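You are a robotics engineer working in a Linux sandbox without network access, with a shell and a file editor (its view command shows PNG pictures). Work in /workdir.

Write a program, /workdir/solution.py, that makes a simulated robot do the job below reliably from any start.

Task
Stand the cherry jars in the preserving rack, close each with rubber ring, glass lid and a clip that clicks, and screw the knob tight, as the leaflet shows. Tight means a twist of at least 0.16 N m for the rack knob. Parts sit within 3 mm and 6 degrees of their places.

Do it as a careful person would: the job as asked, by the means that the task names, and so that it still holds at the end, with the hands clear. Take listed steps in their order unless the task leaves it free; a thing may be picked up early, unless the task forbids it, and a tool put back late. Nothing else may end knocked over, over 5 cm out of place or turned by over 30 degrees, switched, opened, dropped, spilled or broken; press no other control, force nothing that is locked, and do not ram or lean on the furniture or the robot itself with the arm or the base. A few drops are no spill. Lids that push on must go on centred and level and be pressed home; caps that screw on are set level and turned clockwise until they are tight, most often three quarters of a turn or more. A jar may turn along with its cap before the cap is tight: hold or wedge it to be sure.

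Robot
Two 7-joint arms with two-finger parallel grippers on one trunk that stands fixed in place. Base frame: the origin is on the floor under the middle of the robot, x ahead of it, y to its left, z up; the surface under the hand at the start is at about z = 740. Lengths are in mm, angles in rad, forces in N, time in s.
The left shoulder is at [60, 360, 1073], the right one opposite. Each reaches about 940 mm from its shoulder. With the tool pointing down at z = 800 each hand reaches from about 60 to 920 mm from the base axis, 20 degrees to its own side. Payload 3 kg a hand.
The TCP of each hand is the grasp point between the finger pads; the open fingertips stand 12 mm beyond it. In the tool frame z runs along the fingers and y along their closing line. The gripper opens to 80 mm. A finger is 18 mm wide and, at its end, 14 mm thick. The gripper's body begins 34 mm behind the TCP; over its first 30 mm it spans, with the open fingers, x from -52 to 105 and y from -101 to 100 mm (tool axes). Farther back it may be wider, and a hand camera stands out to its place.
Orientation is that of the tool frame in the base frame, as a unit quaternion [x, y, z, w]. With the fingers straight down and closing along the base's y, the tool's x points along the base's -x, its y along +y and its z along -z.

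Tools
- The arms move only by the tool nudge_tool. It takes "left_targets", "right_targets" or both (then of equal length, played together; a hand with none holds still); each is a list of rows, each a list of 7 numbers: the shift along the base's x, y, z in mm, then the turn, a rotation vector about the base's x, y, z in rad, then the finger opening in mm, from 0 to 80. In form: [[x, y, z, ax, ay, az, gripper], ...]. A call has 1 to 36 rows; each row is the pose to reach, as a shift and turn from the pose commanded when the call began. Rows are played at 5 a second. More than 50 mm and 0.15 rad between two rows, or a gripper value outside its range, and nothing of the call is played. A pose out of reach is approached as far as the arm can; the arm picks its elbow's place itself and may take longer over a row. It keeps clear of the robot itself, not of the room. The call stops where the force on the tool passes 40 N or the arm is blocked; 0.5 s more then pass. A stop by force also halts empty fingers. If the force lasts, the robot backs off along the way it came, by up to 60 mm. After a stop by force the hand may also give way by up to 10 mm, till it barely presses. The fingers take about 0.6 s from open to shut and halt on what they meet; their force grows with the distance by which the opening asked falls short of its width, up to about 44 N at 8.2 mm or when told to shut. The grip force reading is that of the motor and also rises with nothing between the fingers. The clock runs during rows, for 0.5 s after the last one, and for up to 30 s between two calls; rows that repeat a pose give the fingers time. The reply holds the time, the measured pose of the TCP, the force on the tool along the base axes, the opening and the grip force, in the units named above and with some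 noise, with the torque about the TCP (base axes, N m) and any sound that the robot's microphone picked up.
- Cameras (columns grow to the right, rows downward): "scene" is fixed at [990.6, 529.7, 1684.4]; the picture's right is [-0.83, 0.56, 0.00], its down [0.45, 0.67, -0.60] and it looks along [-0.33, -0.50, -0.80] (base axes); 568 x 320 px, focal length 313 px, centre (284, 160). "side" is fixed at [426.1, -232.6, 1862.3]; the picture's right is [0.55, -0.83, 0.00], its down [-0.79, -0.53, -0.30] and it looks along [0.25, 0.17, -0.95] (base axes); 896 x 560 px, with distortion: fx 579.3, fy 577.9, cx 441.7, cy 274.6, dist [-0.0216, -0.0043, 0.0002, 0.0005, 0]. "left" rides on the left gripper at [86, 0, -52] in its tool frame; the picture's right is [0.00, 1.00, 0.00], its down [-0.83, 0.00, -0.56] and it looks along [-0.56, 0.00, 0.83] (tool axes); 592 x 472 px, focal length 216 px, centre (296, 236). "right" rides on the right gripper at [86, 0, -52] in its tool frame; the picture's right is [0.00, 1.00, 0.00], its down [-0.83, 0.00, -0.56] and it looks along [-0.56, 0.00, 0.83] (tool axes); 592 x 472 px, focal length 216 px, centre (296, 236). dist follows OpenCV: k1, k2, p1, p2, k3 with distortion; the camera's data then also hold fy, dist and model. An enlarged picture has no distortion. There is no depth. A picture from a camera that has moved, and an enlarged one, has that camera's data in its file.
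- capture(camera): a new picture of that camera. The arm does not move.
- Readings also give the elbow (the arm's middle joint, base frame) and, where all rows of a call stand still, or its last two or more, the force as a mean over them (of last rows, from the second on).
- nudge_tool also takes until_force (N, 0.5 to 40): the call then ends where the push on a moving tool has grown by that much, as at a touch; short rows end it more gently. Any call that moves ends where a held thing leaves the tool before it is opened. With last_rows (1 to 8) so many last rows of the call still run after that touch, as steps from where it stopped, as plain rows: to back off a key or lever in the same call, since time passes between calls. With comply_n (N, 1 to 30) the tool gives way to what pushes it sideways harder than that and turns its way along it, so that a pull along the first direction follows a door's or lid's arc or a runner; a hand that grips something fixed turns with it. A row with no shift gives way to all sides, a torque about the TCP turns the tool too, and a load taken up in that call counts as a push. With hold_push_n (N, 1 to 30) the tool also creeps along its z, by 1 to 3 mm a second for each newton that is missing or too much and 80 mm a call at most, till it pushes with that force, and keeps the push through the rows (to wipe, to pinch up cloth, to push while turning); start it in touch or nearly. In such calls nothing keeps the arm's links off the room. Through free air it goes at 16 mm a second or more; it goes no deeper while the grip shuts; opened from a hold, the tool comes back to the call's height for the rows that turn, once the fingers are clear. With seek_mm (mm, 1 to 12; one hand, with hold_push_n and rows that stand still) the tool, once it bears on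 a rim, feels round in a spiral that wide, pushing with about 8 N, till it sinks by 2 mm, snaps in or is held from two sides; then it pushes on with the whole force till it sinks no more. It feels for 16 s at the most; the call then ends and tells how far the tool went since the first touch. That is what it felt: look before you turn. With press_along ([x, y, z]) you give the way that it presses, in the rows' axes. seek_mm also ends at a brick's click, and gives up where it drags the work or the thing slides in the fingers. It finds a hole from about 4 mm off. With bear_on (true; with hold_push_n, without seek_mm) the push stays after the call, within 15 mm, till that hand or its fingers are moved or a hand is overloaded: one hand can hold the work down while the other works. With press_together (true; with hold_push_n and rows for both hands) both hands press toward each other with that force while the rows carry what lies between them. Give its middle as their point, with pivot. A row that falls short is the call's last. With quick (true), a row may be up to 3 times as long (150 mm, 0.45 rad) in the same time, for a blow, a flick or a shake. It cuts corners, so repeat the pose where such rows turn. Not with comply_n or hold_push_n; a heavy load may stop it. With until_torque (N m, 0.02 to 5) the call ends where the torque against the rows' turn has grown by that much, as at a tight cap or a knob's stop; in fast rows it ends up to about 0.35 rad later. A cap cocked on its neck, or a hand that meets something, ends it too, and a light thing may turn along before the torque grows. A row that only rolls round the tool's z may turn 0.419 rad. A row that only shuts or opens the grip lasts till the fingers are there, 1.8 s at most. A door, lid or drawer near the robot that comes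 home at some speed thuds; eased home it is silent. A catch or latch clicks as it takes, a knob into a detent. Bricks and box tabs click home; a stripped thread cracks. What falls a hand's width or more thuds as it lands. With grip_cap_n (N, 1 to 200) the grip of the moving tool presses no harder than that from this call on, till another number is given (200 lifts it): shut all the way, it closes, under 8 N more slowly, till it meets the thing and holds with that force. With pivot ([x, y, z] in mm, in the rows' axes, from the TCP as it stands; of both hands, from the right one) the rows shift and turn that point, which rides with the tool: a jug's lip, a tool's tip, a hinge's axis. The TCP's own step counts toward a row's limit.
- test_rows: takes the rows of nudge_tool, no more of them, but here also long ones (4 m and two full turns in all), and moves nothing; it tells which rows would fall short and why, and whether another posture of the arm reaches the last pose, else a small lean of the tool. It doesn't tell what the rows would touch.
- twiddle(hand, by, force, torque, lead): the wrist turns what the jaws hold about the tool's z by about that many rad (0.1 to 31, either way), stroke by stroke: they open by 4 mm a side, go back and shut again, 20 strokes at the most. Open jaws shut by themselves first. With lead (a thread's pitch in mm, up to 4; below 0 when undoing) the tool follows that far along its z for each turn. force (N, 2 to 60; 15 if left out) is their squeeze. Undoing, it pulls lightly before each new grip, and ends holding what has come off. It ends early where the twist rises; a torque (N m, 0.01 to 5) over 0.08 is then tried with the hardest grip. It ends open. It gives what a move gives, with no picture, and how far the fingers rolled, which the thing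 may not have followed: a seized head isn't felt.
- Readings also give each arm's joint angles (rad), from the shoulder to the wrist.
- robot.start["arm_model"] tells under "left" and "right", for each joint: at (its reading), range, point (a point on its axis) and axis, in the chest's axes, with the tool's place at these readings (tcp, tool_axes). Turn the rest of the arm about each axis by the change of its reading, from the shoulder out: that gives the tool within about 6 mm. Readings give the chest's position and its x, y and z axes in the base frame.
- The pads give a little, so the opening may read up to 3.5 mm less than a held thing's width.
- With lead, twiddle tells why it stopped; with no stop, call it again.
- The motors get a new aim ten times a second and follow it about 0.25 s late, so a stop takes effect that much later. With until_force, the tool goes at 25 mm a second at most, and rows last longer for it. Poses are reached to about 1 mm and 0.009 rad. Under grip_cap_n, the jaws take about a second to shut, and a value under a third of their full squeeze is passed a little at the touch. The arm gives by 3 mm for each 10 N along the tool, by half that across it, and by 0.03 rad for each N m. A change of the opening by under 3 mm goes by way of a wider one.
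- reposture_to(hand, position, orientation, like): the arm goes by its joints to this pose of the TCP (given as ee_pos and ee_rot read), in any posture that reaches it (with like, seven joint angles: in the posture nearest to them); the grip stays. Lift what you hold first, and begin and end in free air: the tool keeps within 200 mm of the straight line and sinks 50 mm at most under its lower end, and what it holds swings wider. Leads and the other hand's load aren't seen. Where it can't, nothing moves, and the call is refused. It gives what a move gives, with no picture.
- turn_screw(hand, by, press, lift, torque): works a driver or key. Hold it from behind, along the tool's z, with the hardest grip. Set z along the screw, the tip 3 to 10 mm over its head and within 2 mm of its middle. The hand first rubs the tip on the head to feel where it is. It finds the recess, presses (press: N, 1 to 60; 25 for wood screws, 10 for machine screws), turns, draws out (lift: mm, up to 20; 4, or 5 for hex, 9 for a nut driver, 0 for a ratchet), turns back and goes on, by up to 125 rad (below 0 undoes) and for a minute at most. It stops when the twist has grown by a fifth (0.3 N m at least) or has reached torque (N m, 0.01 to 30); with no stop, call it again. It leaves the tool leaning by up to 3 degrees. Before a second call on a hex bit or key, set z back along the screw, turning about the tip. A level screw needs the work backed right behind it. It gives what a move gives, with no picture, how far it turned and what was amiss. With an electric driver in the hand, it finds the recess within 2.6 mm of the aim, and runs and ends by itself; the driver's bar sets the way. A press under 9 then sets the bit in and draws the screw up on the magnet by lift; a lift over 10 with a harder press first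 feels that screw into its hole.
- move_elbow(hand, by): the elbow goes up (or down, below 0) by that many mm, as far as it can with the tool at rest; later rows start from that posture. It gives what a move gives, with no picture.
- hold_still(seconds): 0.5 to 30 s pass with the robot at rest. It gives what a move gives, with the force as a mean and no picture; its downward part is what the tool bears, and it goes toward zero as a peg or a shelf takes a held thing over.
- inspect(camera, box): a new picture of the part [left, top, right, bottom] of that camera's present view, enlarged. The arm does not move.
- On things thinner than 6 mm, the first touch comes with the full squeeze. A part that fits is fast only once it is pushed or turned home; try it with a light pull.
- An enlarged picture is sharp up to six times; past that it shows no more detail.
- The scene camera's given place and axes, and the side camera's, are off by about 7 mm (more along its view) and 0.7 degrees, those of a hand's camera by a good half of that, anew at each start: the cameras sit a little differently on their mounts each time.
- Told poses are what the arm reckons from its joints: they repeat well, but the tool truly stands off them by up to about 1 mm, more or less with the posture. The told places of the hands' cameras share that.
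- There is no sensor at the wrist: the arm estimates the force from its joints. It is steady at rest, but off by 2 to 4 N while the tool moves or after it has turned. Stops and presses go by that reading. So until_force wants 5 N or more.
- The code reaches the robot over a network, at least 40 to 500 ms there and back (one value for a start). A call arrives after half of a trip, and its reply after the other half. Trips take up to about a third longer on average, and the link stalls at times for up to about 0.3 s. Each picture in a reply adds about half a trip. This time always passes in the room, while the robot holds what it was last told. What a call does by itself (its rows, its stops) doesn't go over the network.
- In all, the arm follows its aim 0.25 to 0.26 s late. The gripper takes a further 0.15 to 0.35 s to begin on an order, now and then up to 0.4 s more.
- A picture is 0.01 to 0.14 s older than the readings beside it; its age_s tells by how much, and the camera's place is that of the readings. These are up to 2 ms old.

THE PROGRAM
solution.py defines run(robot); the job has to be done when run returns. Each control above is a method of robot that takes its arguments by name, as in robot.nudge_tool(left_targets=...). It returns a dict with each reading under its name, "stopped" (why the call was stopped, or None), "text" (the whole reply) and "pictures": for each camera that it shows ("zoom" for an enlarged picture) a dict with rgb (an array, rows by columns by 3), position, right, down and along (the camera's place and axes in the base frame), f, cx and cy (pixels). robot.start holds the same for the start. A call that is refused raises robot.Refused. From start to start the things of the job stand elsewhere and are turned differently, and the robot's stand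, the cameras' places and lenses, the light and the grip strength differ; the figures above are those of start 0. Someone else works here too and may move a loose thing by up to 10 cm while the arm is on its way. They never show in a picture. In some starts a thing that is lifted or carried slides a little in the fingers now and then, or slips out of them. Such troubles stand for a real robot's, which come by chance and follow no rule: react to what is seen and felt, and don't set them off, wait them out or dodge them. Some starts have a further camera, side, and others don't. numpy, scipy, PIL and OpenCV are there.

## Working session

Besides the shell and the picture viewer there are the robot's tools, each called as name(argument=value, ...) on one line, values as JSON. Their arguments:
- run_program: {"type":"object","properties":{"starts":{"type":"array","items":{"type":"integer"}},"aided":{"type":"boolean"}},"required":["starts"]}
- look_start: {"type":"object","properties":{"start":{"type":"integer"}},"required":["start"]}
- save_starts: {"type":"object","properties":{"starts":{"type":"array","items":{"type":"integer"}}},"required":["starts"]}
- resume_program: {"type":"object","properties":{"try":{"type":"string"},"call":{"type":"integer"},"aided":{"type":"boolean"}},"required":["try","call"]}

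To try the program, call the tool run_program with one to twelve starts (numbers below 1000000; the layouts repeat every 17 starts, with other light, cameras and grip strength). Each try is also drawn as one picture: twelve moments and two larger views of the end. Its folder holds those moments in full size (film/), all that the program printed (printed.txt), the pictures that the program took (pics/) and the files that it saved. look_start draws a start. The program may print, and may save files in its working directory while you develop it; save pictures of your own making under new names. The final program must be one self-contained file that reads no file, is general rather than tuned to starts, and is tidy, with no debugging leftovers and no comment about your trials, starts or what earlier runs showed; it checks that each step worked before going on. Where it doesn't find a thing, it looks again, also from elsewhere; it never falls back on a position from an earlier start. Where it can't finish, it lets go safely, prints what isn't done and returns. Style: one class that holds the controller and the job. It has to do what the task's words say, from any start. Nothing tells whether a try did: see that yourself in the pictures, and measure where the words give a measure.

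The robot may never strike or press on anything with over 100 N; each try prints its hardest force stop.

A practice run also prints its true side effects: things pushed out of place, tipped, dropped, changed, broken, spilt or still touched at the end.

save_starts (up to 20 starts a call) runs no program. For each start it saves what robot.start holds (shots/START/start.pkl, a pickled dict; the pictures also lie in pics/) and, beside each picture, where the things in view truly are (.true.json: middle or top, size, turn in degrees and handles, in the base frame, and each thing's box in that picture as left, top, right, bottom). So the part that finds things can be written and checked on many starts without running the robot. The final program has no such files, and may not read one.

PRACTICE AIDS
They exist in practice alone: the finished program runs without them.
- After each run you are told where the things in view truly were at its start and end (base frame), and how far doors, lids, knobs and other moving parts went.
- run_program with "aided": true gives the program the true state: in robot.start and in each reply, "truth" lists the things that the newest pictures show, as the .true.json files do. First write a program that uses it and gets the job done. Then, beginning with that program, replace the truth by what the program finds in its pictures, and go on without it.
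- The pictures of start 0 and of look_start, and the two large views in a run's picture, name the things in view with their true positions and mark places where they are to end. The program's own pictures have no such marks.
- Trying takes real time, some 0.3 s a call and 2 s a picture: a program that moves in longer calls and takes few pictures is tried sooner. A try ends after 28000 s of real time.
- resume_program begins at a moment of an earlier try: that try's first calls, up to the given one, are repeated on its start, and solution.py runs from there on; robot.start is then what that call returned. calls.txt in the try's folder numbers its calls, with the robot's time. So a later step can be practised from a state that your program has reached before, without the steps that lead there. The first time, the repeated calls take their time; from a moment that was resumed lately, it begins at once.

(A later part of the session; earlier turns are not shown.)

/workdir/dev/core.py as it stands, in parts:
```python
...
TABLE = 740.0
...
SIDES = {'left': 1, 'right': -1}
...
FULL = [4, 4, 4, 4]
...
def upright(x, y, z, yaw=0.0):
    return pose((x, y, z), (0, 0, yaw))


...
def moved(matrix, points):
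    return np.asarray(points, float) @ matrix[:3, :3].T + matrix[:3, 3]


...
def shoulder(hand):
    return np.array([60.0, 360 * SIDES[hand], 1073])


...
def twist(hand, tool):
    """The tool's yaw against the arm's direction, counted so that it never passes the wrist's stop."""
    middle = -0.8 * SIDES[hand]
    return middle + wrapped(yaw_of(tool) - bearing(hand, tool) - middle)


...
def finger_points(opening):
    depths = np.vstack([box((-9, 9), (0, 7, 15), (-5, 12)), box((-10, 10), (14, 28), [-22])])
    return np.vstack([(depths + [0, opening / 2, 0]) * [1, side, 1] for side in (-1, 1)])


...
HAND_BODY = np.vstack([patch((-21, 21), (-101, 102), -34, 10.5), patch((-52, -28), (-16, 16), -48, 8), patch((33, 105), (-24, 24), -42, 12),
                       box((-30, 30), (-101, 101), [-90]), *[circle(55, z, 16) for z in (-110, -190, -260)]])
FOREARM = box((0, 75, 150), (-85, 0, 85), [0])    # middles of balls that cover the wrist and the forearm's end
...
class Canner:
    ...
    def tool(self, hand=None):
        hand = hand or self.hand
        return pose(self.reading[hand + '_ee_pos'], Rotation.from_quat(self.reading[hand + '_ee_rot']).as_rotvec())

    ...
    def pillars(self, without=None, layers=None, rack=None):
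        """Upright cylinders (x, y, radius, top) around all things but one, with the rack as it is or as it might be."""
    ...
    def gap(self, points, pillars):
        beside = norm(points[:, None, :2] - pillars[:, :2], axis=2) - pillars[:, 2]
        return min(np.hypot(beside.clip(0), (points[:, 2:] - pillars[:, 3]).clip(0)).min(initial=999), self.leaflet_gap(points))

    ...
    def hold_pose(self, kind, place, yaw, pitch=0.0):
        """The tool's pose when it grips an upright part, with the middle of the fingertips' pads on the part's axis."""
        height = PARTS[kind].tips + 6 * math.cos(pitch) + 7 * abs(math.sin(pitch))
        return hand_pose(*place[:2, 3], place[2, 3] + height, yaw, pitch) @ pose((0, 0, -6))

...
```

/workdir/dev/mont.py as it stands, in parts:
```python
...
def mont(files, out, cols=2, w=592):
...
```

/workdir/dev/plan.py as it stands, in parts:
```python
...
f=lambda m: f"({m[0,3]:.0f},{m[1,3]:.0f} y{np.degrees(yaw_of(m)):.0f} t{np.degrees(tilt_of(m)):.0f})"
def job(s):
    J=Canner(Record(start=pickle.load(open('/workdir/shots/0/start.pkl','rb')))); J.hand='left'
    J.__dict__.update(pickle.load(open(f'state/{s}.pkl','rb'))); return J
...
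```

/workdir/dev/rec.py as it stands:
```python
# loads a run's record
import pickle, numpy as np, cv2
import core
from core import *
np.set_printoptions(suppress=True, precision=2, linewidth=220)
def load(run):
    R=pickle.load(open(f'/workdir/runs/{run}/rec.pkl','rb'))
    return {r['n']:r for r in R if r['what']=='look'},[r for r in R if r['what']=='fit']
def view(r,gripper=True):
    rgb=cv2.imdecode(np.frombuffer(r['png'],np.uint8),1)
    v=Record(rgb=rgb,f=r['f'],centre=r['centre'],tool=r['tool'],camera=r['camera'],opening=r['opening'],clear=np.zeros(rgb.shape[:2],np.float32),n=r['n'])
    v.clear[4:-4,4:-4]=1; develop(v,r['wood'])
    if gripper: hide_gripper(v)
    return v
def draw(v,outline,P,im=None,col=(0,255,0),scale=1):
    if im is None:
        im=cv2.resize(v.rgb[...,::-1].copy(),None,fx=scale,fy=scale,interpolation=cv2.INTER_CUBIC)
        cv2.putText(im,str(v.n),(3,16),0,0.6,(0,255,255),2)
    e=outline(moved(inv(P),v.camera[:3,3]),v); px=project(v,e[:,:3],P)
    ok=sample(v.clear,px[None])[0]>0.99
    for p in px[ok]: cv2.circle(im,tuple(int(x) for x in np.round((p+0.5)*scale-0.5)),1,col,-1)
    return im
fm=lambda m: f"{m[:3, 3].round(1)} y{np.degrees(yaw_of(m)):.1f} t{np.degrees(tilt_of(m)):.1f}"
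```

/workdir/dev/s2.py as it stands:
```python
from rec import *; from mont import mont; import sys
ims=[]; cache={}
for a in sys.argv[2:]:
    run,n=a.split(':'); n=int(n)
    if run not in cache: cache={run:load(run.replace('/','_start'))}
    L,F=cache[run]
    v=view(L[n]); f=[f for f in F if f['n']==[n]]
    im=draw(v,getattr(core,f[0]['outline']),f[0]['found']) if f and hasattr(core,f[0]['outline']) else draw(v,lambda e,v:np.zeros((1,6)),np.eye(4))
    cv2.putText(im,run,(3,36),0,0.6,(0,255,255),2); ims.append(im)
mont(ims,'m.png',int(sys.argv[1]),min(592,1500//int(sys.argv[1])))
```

```bash
cd /workdir; sed -n '174,178p' runs/014_start45/calls.txt | cut -c1-400; ex(){ awk -v a=$2 -v b=$3 '{if($2=="nudge"||$2=="twidd")n=$1; if(n>=a&&n<=b)print}' runs/014_start$1/log.txt | grep -v "fit survey" | cut -c1-150; }; ex 45 158 170; echo ...; ex 45 222 250; echo; ex 59 90 100; echo ...; ex 59 145 172
```

```text
174 402.4 s nudge_tool
175 403.7 s nudge_tool
176 405.6 s nudge_tool
177 406.8 s nudge_tool
178 408.6 s nudge_tool
    158 nudge 367.7 r [694.0, 47.2, 828.3] F [0.7, -0.7, -0.7] w 63.7 0.0 J0.6 
find_fitted ring 0
    159 nudge 369.4 r [694.4, 46.2, 848.5] F [0.3, 0.9, -1.8] w 63.7 0.0 J0.6 
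  fit find_fitted ring_outline [160] q0.87 [694.   47.  815.6] y-167.6 t0.1 d [-0.19 -0.52  0.12] [-0.02 -0.06 -0.  ]
pick right ring [ 454.8 -302.5  756. ] y13.0 t0.0 [ 454.8 -302.5  767. ] y70.8 t0.0
    161 nudge 372.6 r [694.2, 45.8, 927.1] F [-0.7, 0.7, 0.1] w 69.7 0.1 J0.6 
    162 nudge 375.5 r [454.3, -301.9, 926.8] F [0.0, 1.1, 0.0] w 69.7 0.1 J0.6 
    163 nudge 382.0 r [455.1, -302.8, 784.4] F [-0.9, -0.4, 0.7] w 69.7 0.1 J0.5 
  fit pick ring_outline [164] q0.88 [ 454.7 -303.9  756. ] y13.0 t0.0 d [-0.48 -1.35 -0.02] [ 0.  0. -0.]
take ring [ 454.7 -303.9  756. ] y14.0 t0.0 [ 454.7 -303.9  767. ] y71.3 t0.0
    165 nudge 383.8 r [454.6, -303.6, 784.4] F [-0.4, -0.7, 0.2] w 69.7 0.0 J0.5 
    166 nudge 384.8 r [454.4, -303.4, 775.3] F [-0.7, 0.7, 1.2] w 69.7 0.1 J0.5 
    167 nudge 387.7 r [455.2, -304.7, 767.3] F [-0.1, 0.1, -0.4] w 69.7 0.1 J0.4 
    168 nudge 389.7 r [455.3, -304.7, 767.4] F [-0.2, 0.0, -0.6] w 53.9 12.8 J0.4 
put_on ring 2
    169 nudge 391.8 r [455.4, -304.8, 927.4] F [-0.2, -0.8, -2.1] w 53.8 12.4 J0.7 
    170 nudge 394.4 r [623.5, -63.1, 927.1] F [0.9, -1.2, -1.7] w 53.9 12.5 J0.7 
...
    222 nudge 514.4 l [449.4, -227.9, 785.7] F [-2.1, 1.2, -0.8] w 70.3 0.1 J0.4 
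  fit pick ring_outline [223] q0.84 [ 448.2 -226.3  756. ] y-5.0 t0.0 d [-0.71  1.25 -0.03] [-0.  0. -0.]
take ring [ 448.2 -226.3  756. ] y-4.0 t0.0 [ 448.2 -226.3  767. ] y-61.5 t0.0
    224 nudge 516.1 l [448.4, -225.8, 785.0] F [-0.7, 0.0, -1.0] w 70.3 0.1 J0.4 
    225 nudge 517.2 l [447.7, -226.6, 774.3] F [-1.2, 1.2, 0.1] w 70.3 0.1 J0.4 
    226 nudge 520.0 l [448.7, -226.0, 767.2] F [0.6, 0.2, -0.2] w 70.3 0.1 J0.4 
    227 nudge 522.1 l [448.6, -226.2, 767.3] F [0.9, 0.4, -0.7] w 54.1 13.1 J0.4 
put_on ring 2
    228 nudge 524.1 l [448.6, -226.3, 926.9] F [0.1, 0.1, -1.0] w 54.1 13.4 J0.3 
    229 nudge 526.4 l [623.4, -61.7, 927.6] F [1.6, 0.9, 1.1] w 54.1 13.5 J-0.0 
    230 nudge 528.9 l [623.2, -62.3, 886.3] F [-1.2, -0.2, -1.4] w 54.1 13.9 J-0.0 
measure_load
  fit measure_load ring_outline [231] q0.85 [624.  -61.7 875.2] y-20.1 t1.6 d [ 0.57 -0.84  0.49] [-0.08  1.52 -0.01]
find_seat ring 2
  fit find_seat jar_outline [232] q0.58 [623.9 -61.1 743.7] y12.6 t0.0 d [ 0.71  0.52 -0.28] [-0.  0. -0.]
    233 nudge 534.5 l [623.4, -60.3, 849.0] F [0.2, 0.2, -0.1] w 54.1 14.3 J0.0 
    234 nudge 535.7 l [623.6, -60.2, 840.5] F [-0.5, 0.3, -0.5] w 54.1 14.2 J0.0 
    235 nudge 537.9 l [623.1, -60.7, 829.0] F [-0.4, -0.8, 0.7] w 54.1 14.1 J0.1 stopped in row 8 (left hand): the force on the tool changed by as muc
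    236 nudge 539.4 l [623.1, -60.7, 829.0] F [-0.9, -0.8, 0.0] w 64.1 0.1 J0.1 
find_fitted ring 2
    237 nudge 541.0 l [624.1, -61.0, 848.5] F [0.4, 0.3, -0.6] w 64.1 0.0 J0.0 
  fit find_fitted ring_outline [238] q0.88 [623.6 -60.6 815.8] y12.7 t0.2 d [-0.09  0.56  0.09] [-0.17  0.14 -0.  ]
pick left ring [ 529.3 -109.9  740. ] y-39.0 t0.0 [ 529.3 -109.9  751. ] y13.8 t0.0
    239 nudge 544.3 l [623.6, -60.9, 926.6] F [0.2, -0.8, -0.3] w 70.1 0.0 J-0.0 
    240 nudge 547.8 l [529.0, -109.3, 926.9] F [-0.4, 0.1, -2.5] w 70.1 0.1 J0.5 
    241 nudge 554.9 l [529.2, -109.7, 769.3] F [1.1, 0.4, -0.2] w 70.1 0.1 J0.6 
  fit pick ring_outline [242] q0.84 [ 528.1 -110.4  740. ] y-39.0 t0.0 d [-0.56 -1.1   0.01] [ 0. -0.  0.]
take ring [ 528.1 -110.4  740. ] y-42.0 t0.0 [ 528.1 -110.4  751. ] y10.8 t0.0
    243 nudge 556.7 l [528.3, -110.8, 769.6] F [0.4, -0.7, -0.1] w 70.1 0.1 J0.6 
    244 nudge 557.8 l [527.9, -110.6, 758.5] F [-0.5, 0.2, 0.0] w 70.1 0.1 J0.6 
    245 nudge 560.6 l [528.5, -110.5, 752.5] F [-0.3, 0.4, 3.3] w 70.0 0.0 J0.6 
    246 nudge 561.7 l [528.9, -110.7, 753.4] F [0.6, -0.9, 0.2] w 70.1 0.1 J0.6 
    247 nudge 563.7 l [528.9, -110.6, 753.5] F [0.6, -0.4, 0.8] w 55.0 12.8 J0.6 
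put_on ring 1
    248 nudge 565.8 l [528.8, -110.4, 928.6] F [0.4, -0.5, 0.6] w 55.0 13.7 J0.5 
    249 nudge 569.0 l [603.7, 28.2, 928.6] F [0.7, 0.2, 2.6] w 55.0 12.9 J-0.1 
    250 nudge 571.5 l [603.9, 28.1, 888.5] F [0.4, 0.0, -0.3] w 55.0 12.7 J-0.1 
measure_load
  fit measure_load ring_outline [251] q0.85 [604.3  29.7 876.3] y-129.8 t1.7 d [0.05 0.27 1.92] [1.33 1.39 0.04]
find_seat ring 1
  fit find_seat jar_outline [252] q0.57 [603.7  27.8 743.5] y12.6 t0.0 d [-0.29 -0.75 -0.48] [-0.  0. -0.]

    90 nudge 215.0 l [746.4, -24.3, 847.0] F [-2.1, -0.9, 0.4] w 69.8 0.0 J0.8 
    91 nudge 216.1 l [746.9, -24.7, 837.1] F [0.4, -1.6, -0.6] w 69.8 0.0 J0.8 
    92 nudge 219.0 l [747.1, -24.0, 794.7] F [-1.7, -0.7, 0.2] w 69.8 0.0 J0.8 
    93 nudge 220.9 l [747.1, -24.3, 794.7] F [-1.5, -1.5, 0.3] w 51.5 29.5 J0.8 
put_on jar 1
    94 nudge 223.0 l [746.4, -23.8, 969.4] F [-1.7, 0.4, -3.3] w 51.5 29.3 J0.8 
    95 nudge 225.4 l [507.5, -128.1, 969.6] F [-1.2, 2.7, -4.4] w 51.5 29.2 J0.9 
    96 nudge 230.7 l [507.4, -128.1, 861.2] F [0.0, 0.3, -1.8] w 51.5 29.5 J0.9 
measure_load
  fit measure_load jar_outline [97] q0.58 [ 508.  -128.5  806.6] y-58.4 t0.2 d [-0.17  0.2  -0.19] [-0.12  0.11  0.04]
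find_seat jar 1
  fit find_seat rack_outline [98] q0.59 [ 555.2 -173.1  740.1] y2.7 t0.0 d [ 1.01 -0.52  0.08] [0.   0.   1.17]
    99 nudge 236.1 l [506.7, -129.5, 826.1] F [-0.1, -1.0, -0.9] w 51.5 29.3 J0.9 
    100 nudge 237.3 l [506.9, -130.4, 816.9] F [0.2, 1.1, -2.3] w 51.5 29.8 J0.9 
...
    146 nudge 348.3 r [613.1, -10.0, 926.8] F [0.3, -0.2, -1.7] w 70.2 0.0 J0.2 
    147 nudge 352.4 r [612.8, -9.8, 846.7] F [-1.6, 0.0, 1.1] w 70.2 0.0 J0.2 
  fit pick jar_outline [148] q0.58 [613.9 -11.  740.1] y-0.0 t0.0 d [ 0.95 -1.63  0.1 ] [-0.  0. -0.]
take jar [613.9 -11.  740.1] y-0.0 t0.0 [613.9 -11.  794.6] y30.0 t0.0
    149 nudge 354.7 r [613.9, -10.7, 847.3] F [-0.1, 0.9, 1.1] w 70.2 0.1 J0.2 
    150 nudge 355.8 r [614.1, -10.5, 837.6] F [-1.1, 2.0, 0.4] w 70.2 0.0 J0.2 
    151 nudge 358.6 r [614.0, -11.4, 794.5] F [0.2, -1.0, -0.1] w 70.2 0.1 J0.2 
    152 nudge 360.5 r [614.0, -11.4, 794.6] F [-0.7, -0.9, -0.1] w 51.1 29.5 J0.2 
put_on jar 1
    153 nudge 362.6 r [613.5, -11.1, 969.0] F [-1.0, -1.5, -3.4] w 51.1 29.7 J0.2 
    154 nudge 364.5 r [504.0, -127.8, 969.4] F [0.5, -0.9, -1.7] w 51.1 28.9 J0.2 
    155 nudge 369.7 r [503.8, -126.7, 861.8] F [0.6, -0.6, -0.1] w 51.1 29.8 J0.2 
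measure_load
  fit measure_load jar_outline [156] q0.53 [ 504.  -126.5  807.3] y-28.3 t0.6 d [ 0.14  0.2  -0.44] [-0.11  0.43 -0.04]
find_seat jar 1
  fit find_seat rack_outline [157] q0.57 [ 553.8 -171.6  740. ] y0.8 t0.0 d [2.76 0.23 0.01] [ 0.    0.   -0.96]
    158 nudge 375.1 r [506.4, -126.9, 826.0] F [-0.4, -0.9, -5.5] w 51.1 29.7 J0.2 
    159 nudge 376.3 r [506.5, -126.9, 816.5] F [-0.5, -1.6, -2.4] w 51.1 30.0 J0.2 
    160 nudge 378.9 r [506.3, -127.0, 798.9] F [0.2, 1.6, 0.6] w 51.1 29.5 J0.3 stopped in row 9 (right hand): the force on the tool changed by as muc
    161 nudge 380.3 r [506.8, -126.0, 798.3] F [-1.4, 2.6, 1.3] w 61.2 0.0 J0.3 
find_fitted jar 1
    162 nudge 383.5 r [507.4, -125.5, 854.5] F [1.3, -1.5, -0.8] w 61.2 0.1 J0.2 
  fit find_fitted jar_outline [163] q0.58 [ 506.8 -126.8  744.1] y91.6 t0.0 d [-0.44  0.46  0.1 ] [ 0. -0. -0.]
pick right ring [ 433.  -574.3  756. ] y-17.0 t0.0 [ 433.  -574.3  767. ] y-72.6 t0.0
    164 nudge 386.2 r [507.4, -125.0, 927.7] F [1.5, -2.1, 1.1] w 70.2 0.0 J0.2 
    165 nudge 389.3 r [433.3, -574.8, 926.7] F [-0.5, 0.2, 3.1] w 70.2 0.1 J0.1 
    166 nudge 395.8 r [432.9, -573.9, 785.1] F [0.8, -0.6, 1.1] w 70.2 0.1 J-0.1 
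  fit pick ring_outline [167] q0.85 [ 436.  -572.9  756.5] y-17.0 t0.0 d [2.46 2.2  0.5 ] [0. 0. 0.]
take ring [ 436.  -572.9  756.5] y-18.0 t0.0 [ 436.  -572.9  767.5] y-73.1 t0.0
    168 nudge 397.7 r [435.9, -572.6, 785.0] F [0.8, -1.0, 1.1] w 70.2 0.1 J-0.1 
    169 nudge 398.8 r [436.1, -572.7, 776.2] F [0.3, -1.2, 1.7] w 70.2 0.1 J-0.1 
    170 nudge 401.6 r [435.8, -572.5, 767.9] F [-0.1, -0.7, -1.7] w 70.2 0.1 J-0.2 
    171 nudge 403.7 r [436.0, -573.1, 767.3] F [0.2, -0.4, -1.6] w 54.7 13.1 J-0.1 
put_on ring 3
    172 nudge 405.8 r [435.4, -573.2, 927.4] F [0.0, 1.1, -1.9] w 54.7 13.2 J0.1 
```

```bash
cd /workdir; ex(){ awk -v a=$2 -v b=$3 '{if($2=="nudge"||$2=="twidd")n=$1; if(n>=a&&n<=b)print}' runs/$1/log.txt | grep -v "fit survey" | cut -c1-150; }; ex 014_start55 280 306; echo; ex 012_start40 327 350 | grep -v nudge; echo; for f in runs/01[24]*/log.txt; do grep "fit measure_load" $f | tr -d '[]' | awk -v f=$f '{n=NF; dz=$(n-3); r=$(n-1); if(dz>3.5||dz<-3.5||r>5||r<-5) print f,$3,$4,$5,"d",$(n-5),$(n-4),dz,"rot",$(n-2),r}'; done | sed 's/runs.//;s/.log.txt//;s/_outline//' | head -50
```

```text
    280 nudge 708.1 l [687.0, 246.2, 798.7] F [0.1, 0.3, 1.1] w 28.1 0.1 J-0.5 
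    281 nudge 711.3 l [687.2, 245.6, 785.2] F [0.9, -0.3, 1.8] w 27.7 0.0 J-0.5 
    282 nudge 713.1 l [687.2, 245.6, 785.1] F [0.7, -0.1, 0.5] w 14.8 25.0 J-0.5 
put_on clip 3
    283 nudge 715.5 l [687.0, 245.6, 960.3] F [0.1, 0.6, -0.5] w 14.8 25.1 J-0.7 
    284 nudge 718.6 l [648.6, -24.5, 959.4] F [1.0, -0.2, -0.2] w 0.0 19.7 J-0.1 stopped in row 11 (left hand): the held thing left the tool; the comm
SETBACK 284 the left hand did not get to its goal: stopped in row 11 (left hand): the held thing left the tool; the commanded pose is now the measured
free_hand
    285 nudge 720.0 l [650.1, -21.1, 959.4] F [1.0, 0.6, -1.0] w 0.0 19.8 J-0.1 
    286 nudge 721.8 l [650.1, -21.1, 959.4] F [0.9, 0.7, -0.9] w 29.9 0.1 J-0.1 
survey 1
    287 nudge 725.5 l [507.7, 464.5, 1150.4] F [0.4, 2.3, -1.4] w 29.9 0.0 J-0.2 
    289 nudge 728.6 l [647.8, 262.1, 1149.7] F [0.5, 2.7, -0.5] w 29.9 0.0 J-0.2 
    291 nudge 731.8 l [487.2, 71.2, 1149.9] F [1.0, 3.3, -0.6] w 29.9 0.0 J-0.2 
    293 nudge 736.2 l [449.8, 560.6, 1150.0] F [0.9, 3.0, -1.4] w 29.9 0.0 J0.0 
    294 nudge 738.1 r [507.3, -399.5, 1149.3] F [1.1, 2.3, -0.7] w 65.2 0.0 J0.1 
    296 nudge 741.4 r [646.6, -199.9, 1150.3] F [0.4, 1.2, -1.9] w 65.2 0.0 J0.1 
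    298 nudge 744.7 r [486.9, -9.9, 1149.9] F [1.3, 1.6, -0.7] w 65.2 0.1 J0.2 
  table [734.  -99.4 740. ] y0.0 t0.0 leaflet [846. -72. 740.] y2.0 t0.0 rack [592.5 -77.  740. ] y-4.1 t0.0
   jar
   ring
   lid
   clip [661.2  90.4 740. ] y30.6 t0.0 [455.1 277.2 740. ] y91.1 t0.0 [568.5 230.9 740. ] y47.1 t0.0
   knob [ 744.4 -464.6  740. ] y-0.0 t0.0
pick right clip [455.1 277.2 740. ] y91.1 t0.0 [455.1 277.2 784.5] y1.1 t0.0
    300 nudge 762.9 r [454.9, 276.7, 926.5] F [-1.3, 0.9, -0.4] w 28.1 0.1 J0.6 
    301 nudge 768.8 r [455.1, 277.1, 808.4] F [2.3, 0.8, -0.3] w 28.1 0.0 J0.6 
  fit pick clip_outline [302] q0.65 [457.8 278.6 739.5] y91.6 t0.0 d [ 1.43 -2.77 -0.45] [-0.   -0.    0.58]
take clip [457.8 278.6 739.5] y91.6 t0.0 [457.8 278.6 784. ] y1.6 t0.0
    303 nudge 772.0 r [458.4, 278.9, 807.3] F [1.8, 1.0, -0.4] w 28.1 0.1 J0.6 
    304 nudge 773.3 r [457.2, 278.2, 798.0] F [2.2, 0.7, -0.7] w 28.1 0.0 J0.6 
    305 nudge 776.5 r [457.8, 278.5, 784.1] F [0.0, 0.5, 1.1] w 28.1 0.0 J0.6 
    306 nudge 778.3 r [457.8, 278.4, 784.2] F [-0.5, 0.7, 0.0] w 14.8 25.1 J0.6 
put_on clip 3

put_on clip 3
SETBACK 329 the hand was stopped: stopped in row 7 (right hand): the held thing left the tool; the commanded pose is now the measured one
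free_hand
survey 3
  table [ 730. -100.  740.] y-0.0 t0.0 leaflet [ 840. -162.  740.] y4.0 t0.0 rack [ 693.  -103.9  740. ] y-0.3 t0.0
   jar
   ring
   lid
   clip [ 998.6 -369.8  740. ] y2.7 t0.0 [ 953.5 -372.   740. ] y2.9 t0.0 [ 901.2 -374.7  740. ] y3.0 t0.0 [442.6 105.  740. ] y115.7 t0.0
   knob [ 659.3 -297.6  740. ] y-0.0 t0.0
pick right clip [442.6 105.  740. ] y115.7 t0.0 [442.6 105.  784.5] y25.7 t0.0
  fit pick clip_outline [348] q0.59 [443.1 105.1 739.9] y115.1 t0.0 d [-0.14 -0.51 -0.09] [ 0.   -0.   -0.62]
  colour clip 0.31
take clip [443.1 105.1 740. ] y115.1 t0.0 [443.1 105.1 784.5] y25.1 t0.0

012_start38 ring 114 q0.41 d 1.06 -2.9 -4.32 rot 3.28 2.14
012_start38 ring 116 q0.43 d 1.01 -2.83 -4.16 rot 3.15 2.09
012_start38 ring 181 q0.40 d 2.33 -5.19 -3.75 rot -2.83 -1.7
012_start39 ring 204 q0.35 d 3.14 -6.05 -4.17 rot -0.47 -0.41
012_start39 ring 206 q0.35 d 3.11 -5.67 -3.86 rot -0.19 -0.22
012_start39 ring 208 q0.35 d 3.15 -5.77 -3.92 rot -0.23 -0.24
012_start39 ring 210 q0.33 d 3.12 -6.12 -4.23 rot -0.38 -0.36
012_start40 clip 486 q0.67 d -0.1 0.09 -5.81 rot 0.03 0.04
014_start45 ring 172 q0.86 d 0.36 0.14 2.3 rot -0.67 -6.62
014_start47 jar 110 q0.55 d -0.3 0.05 -5.63 rot -0.02 -0.08
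014_start47 clip 321 q0.66 d 0.01 -0.01 -4.41 rot 0.04 0.02
014_start49 clip 327 q0.62 d -0.11 -0.2 -5.01 rot 0.06 0.07
014_start51 ring 298 q0.86 d 0.18 2.37 -4.31 rot -7.61 -3.44
014_start51 ring 318 q0.77 d -0.1 0.11 1.73 rot -0.08 5.62
014_start51 clip 505 q0.58 d -0.01 0.97 -3.84 rot 0.21 -0.06
014_start52 jar 123 q0.53 d -0.35 -0.47 -5.91 rot -0.28 0.01
014_start57 jar 95 q0.53 d 0.18 0.31 -6.64 rot 0.43 0.16
014_start59 lid 258 q0.82 d 0.19 0.04 -3.98 rot 0.17 1.14
```

```bash
cd /workdir; grep -n -A5 "^  table" runs/014_start60/log.txt | cut -c1-200 | head -22; grep -E "^(pick|fetch|set_down)" runs/014_start60/log.txt | cut -c1-130 | head -30; cd dev; python3 - <<'E'
from rec import *; from mont import mont
L,F=load('014_start60')
ns=[n for n in sorted(L) if L[n]['stack']==['survey'] and n>281][:6]
print(ns)
mont([view(L[n]).rgb[...,::-1].copy() for n in (ns[1],ns[4])],'m.png',2,592)
E
```

```text
73:  table [785.1 -99.6 740. ] y0.0 t0.0 leaflet [ 912. -186.  740.] y6.0 t0.0 rack [681.7 -91.  740. ] y-1.0 t0.0
74-   jar [614.2 270.7 740. ] y0.0 t0.0 [697.7 145.5 740. ] y0.0 t0.0 [869.9 134.1 740. ] y-0.0 t0.0 [ 518.2 -152.7  740. ] y0.0 t0.0
75-   ring [ 568.  -352.1  756. ] y15.0 t0.0 [ 573.  -426.9  756. ] y13.0 t0.0 [ 577.7 -501.7  756. ] y-19.0 t0.0 [ 563.4 -277.1  756. ] y-5.0 t0.0
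76-   lid [ 834.1 -180.   740. ] y-0.0 t0.0 [ 729.9 -295.7  740. ] y-0.0 t0.0 [ 833.6 -406.2  740. ] y-0.0 t0.0 [ 817.4 -569.7  740. ] y-0.0 t0.0
77-   clip [514.9 133.9 740. ] y64.7 t0.0 [679.6  64.3 740. ] y17.7 t0.0 [484.8 397.9 740. ] y135.6 t0.0 [519.3 300.2 740. ] y1.6 t0.0
78-   knob [ 850.2 -257.7  740. ] y-0.0 t0.0
--
144:  table [784.9 -99.2 740. ] y0.0 t0.0 leaflet [ 912. -186.  740.] y6.0 t0.0 rack [681.8 -91.1 740. ] y-1.6 t0.0
145-   jar [614.1 271.9 740. ] y0.0 t0.0 [696.8 145.8 740. ] y-0.0 t0.0 [870.1 134.5 740. ] y0.0 t0.0 [ 518.1 -152.4  740. ] y0.0 t0.0
146-   ring [ 568.1 -351.8  756. ] y-99.0 t0.0 [ 573.1 -426.6  756. ] y-95.0 t0.0 [ 563.2 -276.9  756. ] y-3.0 t0.0 [ 577.9 -501.3  756. ] y-21.0 t0.0
147-   lid [ 730.2 -295.8  740. ] y-0.0 t0.0 [ 866.9 -110.9  740. ] y-0.0 t0.0 [ 833.4 -405.3  740. ] y0.0 t0.0 [ 817.1 -569.4  740. ] y0.0 t0.0
148-   clip [515.1 134.1 740. ] y65.0 t0.0 [484.9 398.2 740. ] y135.7 t0.0 [520.1 300.5 740. ] y1.9 t0.0 [679.8  64.4 740. ] y17.0 t0.0
149-   knob [ 850.5 -257.5  740. ] y-0.0 t0.0
--
496:  table [785.1 -99.9 740. ] y0.0 t0.0 leaflet [ 912. -186.  740.] y6.0 t0.0 rack [681.4 -90.8 740. ] y-0.7 t0.0
497-   jar
498-   ring
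499-   lid [ 865.9 -110.9  740. ] y0.0 t0.0
500-   clip [680.5  64.5 740. ] y17.5 t0.0 [515.3 134.7 740. ] y65.8 t0.0 [519.3 300.2 740. ] y1.5 t0.0 [484.7 398.4 740. ] y135.9 t0.0
501-   knob [ 851.2 -258.2  740. ] y-0.0 t0.0
--
536:  table [785.4 -99.5 740. ] y0.0 t0.0 leaflet [ 912. -186.  740.] y6.0 t0.0 rack [681.7 -91.  740. ] y-0.5 t0.0
fetch lid
pick right lid [ 834.1 -180.   740. ] y-0.0 t0.0 [ 833.4 -179.7  754.3] y-20.0 t6.9
pick right jar [ 518.1 -152.4  740. ] y0.0 t0.0 [ 518.1 -152.4  794.5] y20.0 t0.0
pick left jar [614.1 271.9 740. ] y0.0 t0.0 [614.1 271.9 794.5] y-10.0 t0.0
pick left jar [696.8 145.8 740. ] y-0.0 t0.0 [696.8 145.8 794.5] y-30.0 t0.0
fetch jar
pick left jar [870.1 134.5 740. ] y0.0 t0.0 [868.2 135.2 796.1] y-20.0 t19.5
set_down [794.  162.4 795.7] y-19.9 t19.5
pick left jar [796.6 161.7 740. ] y-0.1 t0.0 [796.6 161.7 794.5] y-20.0 t0.0
pick right ring [ 577.9 -501.3  756. ] y-21.0 t0.0 [ 577.9 -501.3  767. ] y-70.6 t0.0
pick right ring [ 573.1 -426.6  756. ] y-95.0 t0.0 [ 573.1 -426.6  767. ] y-73.7 t0.0
pick right ring [ 563.2 -276.9  756. ] y-3.0 t0.0 [ 563.2 -276.9  767. ] y-61.6 t0.0
pick right ring [ 573.3 -426.5  756.3] y10.0 t0.0 [ 573.3 -426.5  767.3] y68.8 t0.0
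pick right ring [ 568.1 -351.8  756. ] y-99.0 t0.0 [ 568.1 -351.8  767. ] y-75.7 t0.0
pick right ring [ 568.7 -351.6  756.2] y16.0 t0.0 [ 568.7 -351.6  767.2] y71.8 t0.0
pick right lid [ 730.2 -295.8  740. ] y-0.0 t0.0 [ 730.2 -295.8  753.5] y10.0 t0.0
pick right lid [ 833.4 -405.3  740. ] y0.0 t0.0 [ 833.4 -405.3  753.5] y-0.0 t0.0
pick right lid [ 817.1 -569.4  740. ] y0.0 t0.0 [ 817.1 -569.4  753.5] y-20.0 t0.0
fetch lid
fetch lid
fetch lid
fetch lid
fetch lid
fetch lid
fetch lid
fetch lid
fetch lid
fetch lid
fetch lid
fetch lid
[284, 286, 288, 291, 293, 295]
```

View /workdir/dev/m.png

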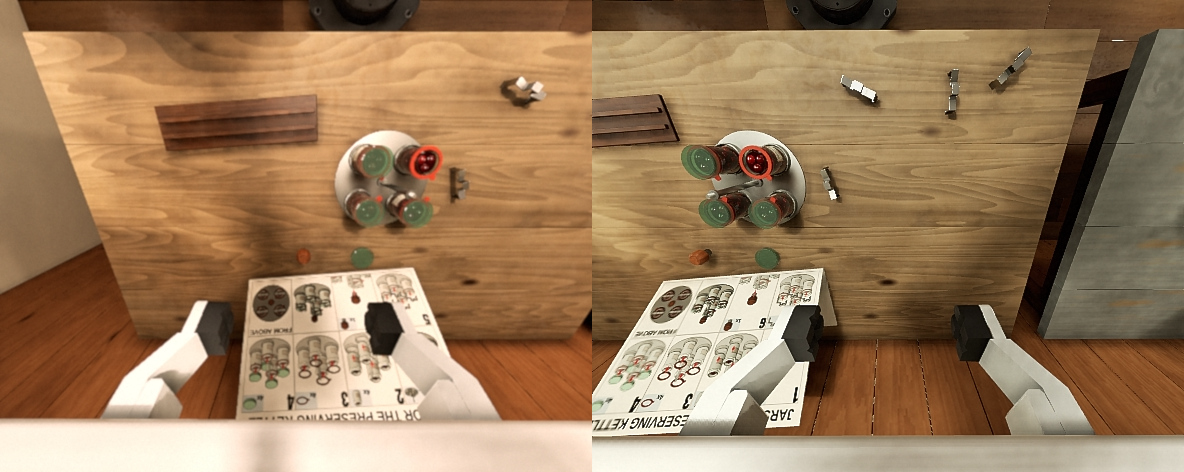

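```bash
cd /workdir/dev; cat > why.py <<'E'
from plan import *
J=job(9); print(f(J.rack),f(J.leaflet),[f(p) for p in J.loose['lid']])
J.rack=upright(681.7,-91,740,0); J.leaflet=upright(912,-186,740,math.radians(6))
lid=upright(866,-111,740); J.loose['lid']=[lid]
def parts(hand,tool,opening,pillars):
    back = shoulder(hand) - moved(tool, (0, 0, -207))
    across = np.cross(back, tool[:3, 2]) / norm(np.cross(back, tool[:3, 2]))
    arm = back - 88 * np.cross(tool[:3, 2], across)
    stretch, turn = norm(arm), twist(hand, tool)
    body, forearm = moved(tool, HAND_BODY), shoulder(hand) - arm + FOREARM[:, :2] @ [arm / stretch, across]
    return dict(stretch=stretch,turn=turn*SIDES[hand],body=J.gap(body,pillars),fing=J.gap(moved(tool,finger_points(opening)),pillars),fore=J.gap(forearm,pillars)-52,table=body[:,2].min()-TABLE-8)
for layers in ([0,0,0,0],FULL):
  P=J.pillars(lid,layers); R=[]
  for hand in SIDES:
    for yaw in range(0,360,5):
      for pitch in np.arange(-0.9,0.95,0.05):
        t=J.hold_pose('lid',lid,math.radians(yaw),pitch); d=parts(hand,t,70,P)
        m=min(708-d['stretch'],d['body']-3,d['fing']-3,d['fore']-3,d['table']-3,100*(d['turn']+3.35),100*(1.8-d['turn']))
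        R.append((m,hand,yaw,round(pitch,2),{k:round(v,1) for k,v in d.items()}))
  R.sort(key=lambda r:-r[0])
  for r in R[:6]: print(round(r[0],1),*r[1:4],*[f'{k} {v}' for k,v in r[4].items()])
  print()
E
python3 why.py; python3 - <<'E'
import pickle
s=pickle.load(open('/workdir/shots/0/start.pkl','rb'))
for h in ('left','right'):
    print(h,[ (j['range']) for j in s['arm_model'][h]['joints']] if 'joints' in s['arm_model'][h] else s['arm_model'][h].keys())
E
```

```text
(681,-89 y-1 t0) (912,-186 y6 t0) ['(833,-403 y0 t0)', '(817,-566 y-0 t0)', '(835,-176 y-0 t0)', '(729,-293 y-0 t0)']
-5.0 right 30 -0.3 stretch 713.0 turn -0.2 body 7.1 fing 10.3 fore -1.0 table 16.1
-6.2 right 35 -0.3 stretch 714.2 turn -0.3 body 1.1 fing 6.8 fore 2.9 table 16.1
-7.0 right 40 -0.35 stretch 709.3 turn -0.4 body -4.0 fing 3.7 fore 0.8 table 10.6
-7.3 right 25 -0.3 stretch 712.2 turn -0.1 body 7.1 fing 14.1 fore -4.3 table 16.1
-7.4 right 35 -0.35 stretch 707.5 turn -0.3 body 2.0 fing 7.0 fore -4.4 table 10.6
-8.2 right 40 -0.4 stretch 703.3 turn -0.4 body -2.0 fing 3.9 fore -5.2 table 5.1

-5.0 right 30 -0.3 stretch 713.0 turn -0.2 body 0.0 fing 10.3 fore -1.0 table 16.1
-6.2 right 35 -0.3 stretch 714.2 turn -0.3 body 1.1 fing 6.8 fore 2.9 table 16.1
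-7.0 right 40 -0.35 stretch 709.3 turn -0.4 body -4.0 fing 3.7 fore 0.8 table 10.6
-7.3 right 25 -0.3 stretch 712.2 turn -0.1 body 0.0 fing 14.1 fore -4.3 table 16.1
-7.4 right 35 -0.35 stretch 707.5 turn -0.3 body 2.0 fing 7.0 fore -4.4 table 10.6
-8.2 right 40 -0.4 stretch 703.3 turn -0.4 body -2.0 fing 3.9 fore -5.2 table 5.1

left dict_keys(['at', 'range', 'point', 'axis', 'slides', 'tcp', 'tool_axes'])
right dict_keys(['at', 'range', 'point', 'axis', 'slides', 'tcp', 'tool_axes'])
```

```bash
cd /workdir; ex(){ awk -v a=$2 -v b=$3 '{if($2=="nudge"||$2=="twidd")n=$1; if(n>=a&&n<=b)print}' runs/$1/log.txt | grep -v -E "fit survey|^measure|^find_seat" | cut -c1-125; }; ex 014_start51 124 140; echo ...; ex 014_start51 218 233; echo; echo "retries per put_on:"; for f in runs/014*/log.txt; do awk -v f=$f '$1=="put_on"{if(n>1)printf "%s:%d ", k,n; k=$2; n=0} $1=="find_seat"{n++} $1=="take"&&prev=="find_fitted"{printf "RETAKE(%s) ",$2} /^[a-z]/{prev=$1} END{if(n>1)printf "%s:%d ",k,n; print f}' $f; done
```

```text
    124 nudge 273.4 l [747.1, 52.9, 830.4] F [0.8, 0.5, -0.1] w 53.6 13.7 J-0.1 
put_on ring 0
    125 nudge 275.3 l [747.1, 53.1, 929.9] F [0.9, -0.5, 0.1] w 53.6 13.5 J-0.1 
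    126 nudge 276.5 l [745.5, 56.3, 929.9] F [0.0, -2.1, -1.7] w 53.6 13.5 J-0.3 
    127 nudge 279.1 l [745.2, 55.6, 884.9] F [0.2, 0.4, 1.1] w 53.6 13.0 J-0.3 
  fit measure_load ring_outline [128] q0.86 [746.6  55.2 877. ] y-0.7 t3.9 d [-0.04  1.8   2.17] [ 0.2  -3.74 -0.03]
  fit find_seat jar_outline [129] q0.57 [746.1  54.1 744. ] y-0.3 t0.0 d [ 0.2  -0.19 -0.04] [-0.  0.  0.]
    130 nudge 284.2 l [746.2, 53.5, 846.9] F [0.6, 2.3, 0.7] w 53.6 12.8 J-0.3 
    131 nudge 285.4 l [746.7, 53.4, 837.9] F [-1.7, -1.4, 0.8] w 53.6 13.5 J-0.2 
    132 nudge 287.5 l [746.1, 54.5, 829.4] F [1.7, -0.5, -1.5] w 53.6 13.9 J-0.2 stopped in row 7 (left hand): the force on t
    133 nudge 288.5 l [746.2, 53.6, 844.7] F [0.2, -1.1, -1.5] w 53.6 13.3 J-0.3 
    134 nudge 290.4 l [746.2, 53.3, 871.2] F [-2.0, 0.3, 0.9] w 53.6 13.4 J-0.3 
  fit measure_load ring_outline [135] q0.86 [746.6  52.8 863.5] y-0.6 t1.3 d [-0.02  0.07  0.09] [ 1.31  0.08 -0.01]
  fit find_seat jar_outline [136] q0.58 [746.   54.  743.9] y-0.3 t0.0 d [-0.06 -0.07 -0.12] [-0. -0.  0.]
    137 nudge 295.2 l [746.4, 53.1, 846.5] F [1.6, 1.2, 1.7] w 53.6 12.9 J-0.3 
    138 nudge 296.4 l [746.2, 54.0, 837.6] F [1.2, -1.3, -0.8] w 53.6 13.2 J-0.3 
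    139 nudge 298.3 l [746.1, 54.7, 829.6] F [-0.4, -0.4, -0.4] w 53.6 12.6 J-0.3 stopped in row 6 (left hand): the force on 
    140 nudge 299.3 l [746.3, 53.8, 845.1] F [-1.8, -0.7, 1.3] w 53.6 13.2 J-0.3 
...
    218 nudge 467.0 l [747.2, 52.6, 928.3] F [0.7, 0.5, 0.0] w 53.6 13.3 J-0.1 
    219 nudge 468.2 l [745.0, 55.9, 933.1] F [1.2, 0.3, -0.6] w 53.6 13.0 J-0.2 
    220 nudge 471.0 l [745.9, 55.1, 883.3] F [-0.1, -0.4, 0.7] w 53.6 13.8 J-0.2 
  fit measure_load ring_outline [221] q0.85 [747.1  55.4 875.9] y-1.9 t3.0 d [-0.17  2.27  0.74] [ 1.88 -2.39 -0.02]
  fit find_seat jar_outline [222] q0.59 [745.9  54.4 743.9] y-1.3 t0.0 d [-0.13  0.43 -0.07] [-0.  0.  0.]
    223 nudge 476.6 l [744.9, 53.4, 846.4] F [-2.0, 0.8, -0.4] w 53.6 13.1 J-0.2 
    224 nudge 477.8 l [745.9, 53.5, 837.7] F [2.5, -1.1, -0.3] w 53.6 12.8 J-0.2 
    225 nudge 479.6 l [745.9, 54.1, 830.6] F [-3.0, 0.8, 0.2] w 53.6 13.3 J-0.2 stopped in row 6 (left hand): the force on th
    226 nudge 480.6 l [745.7, 53.0, 845.0] F [-0.7, 0.6, 0.0] w 53.6 13.7 J-0.2 
    227 nudge 482.4 l [745.3, 53.7, 870.7] F [0.0, 0.9, -1.2] w 53.6 13.3 J-0.2 
  fit measure_load ring_outline [228] q0.85 [746.7  53.4 863.2] y-2.1 t0.2 d [-0.01  0.    0.  ] [ 0.01 -0.   -0.  ]
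  fit find_seat jar_outline [229] q0.58 [746.2  54.4 743.8] y-1.3 t0.0 d [ 0.31 -0.07 -0.18] [-0. -0.  0.]
    230 nudge 487.6 l [745.5, 53.1, 846.3] F [0.4, -0.6, -0.5] w 53.6 12.9 J-0.2 
    231 nudge 488.8 l [745.9, 53.4, 837.8] F [-0.4, -0.9, 0.3] w 53.6 13.6 J-0.2 
    232 nudge 490.6 l [745.9, 53.7, 830.8] F [-1.6, 0.5, 0.0] w 53.6 13.0 J-0.2 stopped in row 6 (left hand): the force on th
    233 nudge 491.7 l [746.1, 53.4, 845.4] F [-2.2, 0.8, 0.4] w 53.6 12.9 J-0.2 

retries per put_on:
ring:4 runs/014_start45/log.txt
runs/014_start47/log.txt
jar:3 runs/014_start48/log.txt
RETAKE(ring) ring:2 runs/014_start49/log.txt
runs/014_start50/log.txt
RETAKE(ring) ring:4 RETAKE(ring) RETAKE(ring) ring:4 RETAKE(ring) runs/014_start51/log.txt
runs/014_start52/log.txt
runs/014_start55/log.txt
runs/014_start57/log.txt
jar:4 runs/014_start59/log.txt
runs/014_start60/log.txt
runs/014_start63/log.txt
```

```bash
cd /workdir; ex(){ awk -v a=$2 -v b=$3 '{if($2=="nudge"||$2=="twidd")n=$1; if(n>=a&&n<=b)print}' runs/$1/log.txt | grep -v -E "fit survey|^measure|^find_seat" | cut -c1-125; }; ex 014_start51 106 123; echo ...; grep -E "fit (find_seat|find_fitted) .*\[ ?74[3-9]\.[0-9]* +5[0-9]" runs/014_start51/log.txt | cut -c1-90 | awk 'NR%3==1'; grep "fit calibrate" runs/014_start51/log.txt; cd dev; python3 s2.py 3 014/51:128 014/51:129 014/51:119 014/51:135 014/51:136 014/51:112
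```

```text
    106 nudge 239.9 l [550.3, -220.8, 775.1] F [0.5, 1.1, 0.1] w 69.6 0.1 J0.4 
    107 nudge 242.7 l [550.8, -220.5, 767.3] F [-0.1, -0.4, -0.1] w 69.6 0.1 J0.4 
    108 nudge 244.6 l [550.9, -220.5, 767.4] F [-0.5, 0.0, 0.5] w 54.0 16.3 J0.4 
put_on ring 0
    109 nudge 246.6 l [550.3, -220.6, 927.3] F [-0.2, -0.3, -0.1] w 54.0 15.9 J0.3 
    110 nudge 249.4 l [744.5, 56.5, 926.9] F [-0.5, 0.8, -0.4] w 54.0 15.6 J-0.1 
    111 nudge 251.9 l [744.5, 56.4, 886.0] F [0.7, -0.6, 1.5] w 54.0 16.5 J-0.1 
  fit measure_load ring_outline [112] q0.85 [745.3  56.3 875.1] y-33.0 t3.0 d [-0.48  0.81  0.29] [-0.07 -2.54 -0.  ]
  fit find_seat jar_outline [113] q0.57 [745.9  54.3 743.9] y-0.3 t0.0 d [ 1.26 -2.18 -0.09] [-0.  0.  0.]
    114 nudge 257.0 l [746.2, 52.6, 849.9] F [1.2, 0.0, -1.5] w 54.0 15.4 J-0.1 
    115 nudge 258.2 l [746.1, 52.7, 840.0] F [-0.6, 1.3, -2.6] w 54.0 15.6 J-0.1 
    116 nudge 260.1 l [746.4, 52.9, 831.0] F [0.2, -0.7, 2.3] w 54.0 15.1 J-0.1 stopped in row 6 (left hand): the force on th
    117 nudge 261.5 l [746.4, 52.9, 831.0] F [0.5, -0.5, 2.4] w 64.0 0.1 J-0.1 
find_fitted ring 0
    118 nudge 263.1 l [745.5, 54.2, 848.7] F [-0.7, -0.3, -1.1] w 64.0 0.1 J-0.1 
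  fit find_fitted ring_outline [119] q0.86 [746.7  53.1 820.2] y-0.3 t9.2 d [ 0.82 -1.17  4.26] [8.96 2.18 0.  ]
    120 nudge 266.3 l [745.5, 54.2, 848.7] F [-0.9, -0.4, -1.3] w 69.9 0.0 J-0.1 
take ring [746.7  53.1 820.2] y-0.3 t9.2 [746.7  53.1 830.2] y-90.2 t0.0
    121 nudge 267.3 l [747.1, 52.8, 847.6] F [-1.3, -0.4, -0.8] w 69.9 0.1 J-0.1 
    122 nudge 268.4 l [746.8, 53.3, 839.1] F [-1.3, 0.4, -0.1] w 69.9 0.1 J-0.1 
    123 nudge 271.4 l [747.0, 53.6, 830.1] F [1.6, 1.0, -0.3] w 69.9 0.3 J-0.1 
...
  fit find_fitted jar_outline [43] q0.61 [744.6  55.1 743.6] y88.1 t0.0 d [-0.15 -0.13  0.
  fit find_seat jar_outline [129] q0.57 [746.1  54.1 744. ] y-0.3 t0.0 d [ 0.2  -0.19 -0.0
  fit find_seat jar_outline [150] q0.58 [745.9  54.  743.7] y-0.3 t0.0 d [-0.27  0.35 -0.2
  fit find_seat jar_outline [206] q0.58 [746.  54. 744.] y-1.3 t0.0 d [-0.09  0.06  0.  ] 
  fit find_seat jar_outline [229] q0.58 [746.2  54.4 743.8] y-1.3 t0.0 d [ 0.31 -0.07 -0.1
  fit find_seat jar_outline [283] q0.57 [745.9  54.1 744. ] y-1.5 t0.0 d [-1.31 -0.04 -0.0
  fit find_fitted ring_outline [305] q0.85 [743.7  55.2 815.8] y-1.6 t0.6 d [-2.46  1.08 -
  fit calibrate finger_outline [7, 9] q0.80 [-1.2 -1.  -2.5] y-0.0 t0.0 d [-1.17 -0.97 -2.48] [ 0.  0. -0.]
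  fit calibrate finger_outline [7, 9] q0.80 [-1.2 -1.  -2.5] y-0.1 t0.1 d [-0.  0. -0.] [ 0.05  0.01 -0.07]
  fit calibrate finger_outline [18, 20] q0.69 [-5.   0.4 -4.1] y0.0 t0.0 d [-4.98  0.44 -4.12] [-0. -0.  0.]
  fit calibrate finger_outline [18, 20] q0.77 [-4.9  0.4 -4.1] y0.2 t0.2 d [ 0.05 -0.    0.01] [-0.21 -0.03  0.19]
```

View /workdir/dev/m.png

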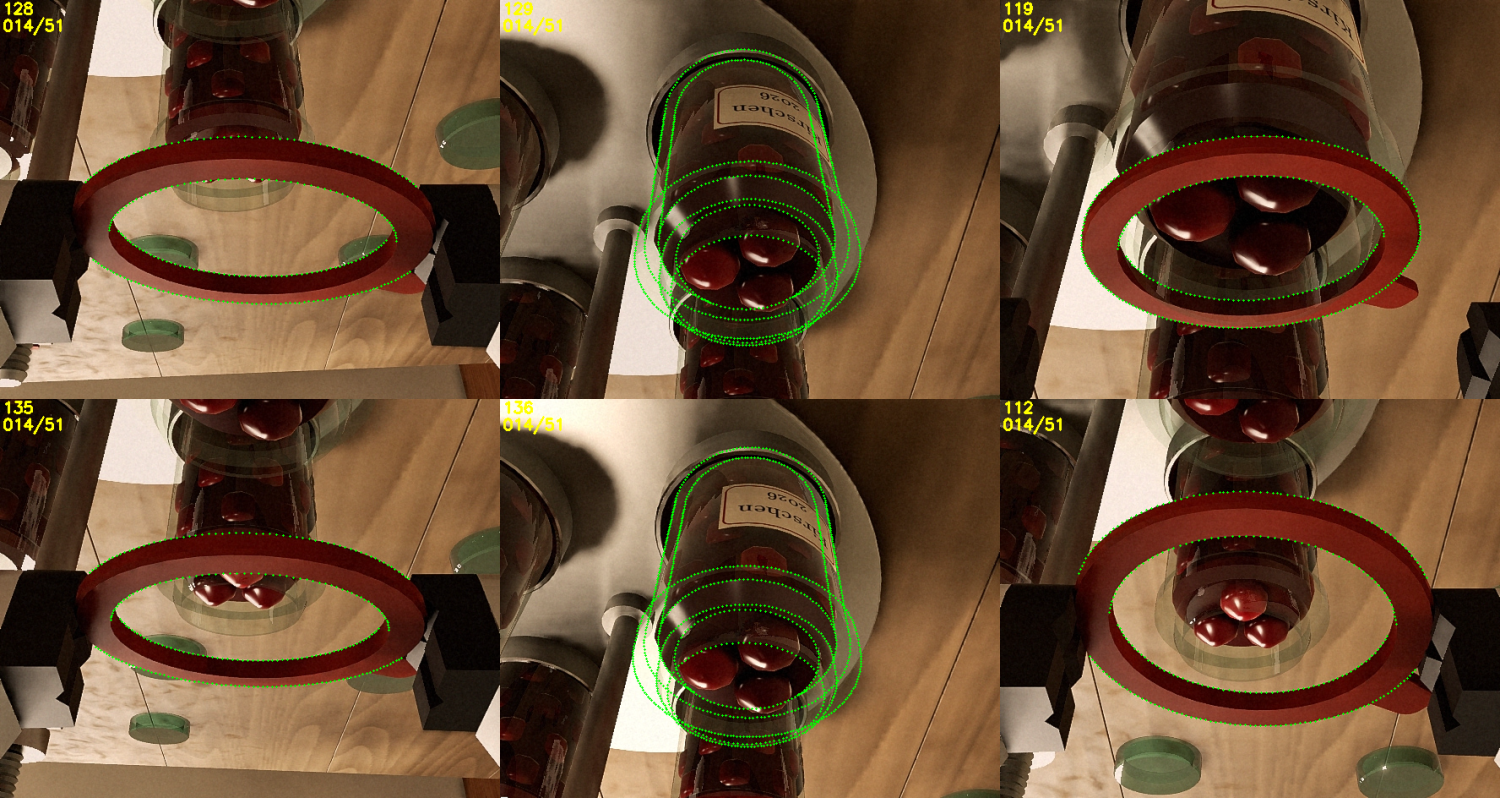

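```bash
cd /workdir; ex(){ awk -v a=$2 -v b=$3 '{if($2=="nudge"||$2=="twidd")n=$1; if(n>=a&&n<=b)print}' runs/$1/log.txt | grep -v -E "fit survey|^measure|^find_seat" | cut -c1-125; }; ex 014_start51 279 305 | grep -E "fit|stopped|^[a-z]"
```

```text
  fit measure_load ring_outline [282] q0.86 [747.9  53.5 876.8] y-38.7 t1.5 d [-0.29  0.42  1.49] [ 0.49 -1.06 -0.  ]
  fit find_seat jar_outline [283] q0.57 [745.9  54.1 744. ] y-1.5 t0.0 d [-1.31 -0.04 -0.02] [-0. -0.  0.]
    286 nudge 622.8 l [746.2, 52.9, 831.1] F [-0.7, 2.1, -0.5] w 54.4 15.6 J0.1 stopped in row 7 (left hand): the force on th
find_fitted ring 0
  fit find_fitted ring_outline [289] q0.86 [746.6  52.9 820.2] y-1.9 t8.9 d [ 0.8  -1.13  4.22] [8.25 3.41 0.  ]
take ring [746.6  52.9 820.2] y-1.9 t8.9 [746.6  52.9 829.3] y-91.6 t0.0
put_on ring 0
  fit measure_load ring_outline [298] q0.86 [747.   55.3 870.9] y-2.5 t8.4 d [ 0.18  2.37 -4.31] [-7.61 -3.44  0.04]
  fit find_seat jar_outline [299] q0.58 [746.1  54.1 744.1] y-1.5 t0.0 d [0.23 0.02 0.13] [-0.  0.  0.]
    302 nudge 649.9 l [746.1, 51.9, 834.0] F [1.0, 0.5, -1.0] w 53.6 13.4 J0.1 stopped in row 6 (left hand): the force on the
find_fitted ring 0
  fit find_fitted ring_outline [305] q0.85 [743.7  55.2 815.8] y-1.6 t0.6 d [-2.46  1.08 -0.35] [-0.61  0.03 -0.  ]
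pick right ring [ 544.3 -296.   756. ] y5.0 t0.0 [ 544.3 -296.   767. ] y62.8 t0.0
```

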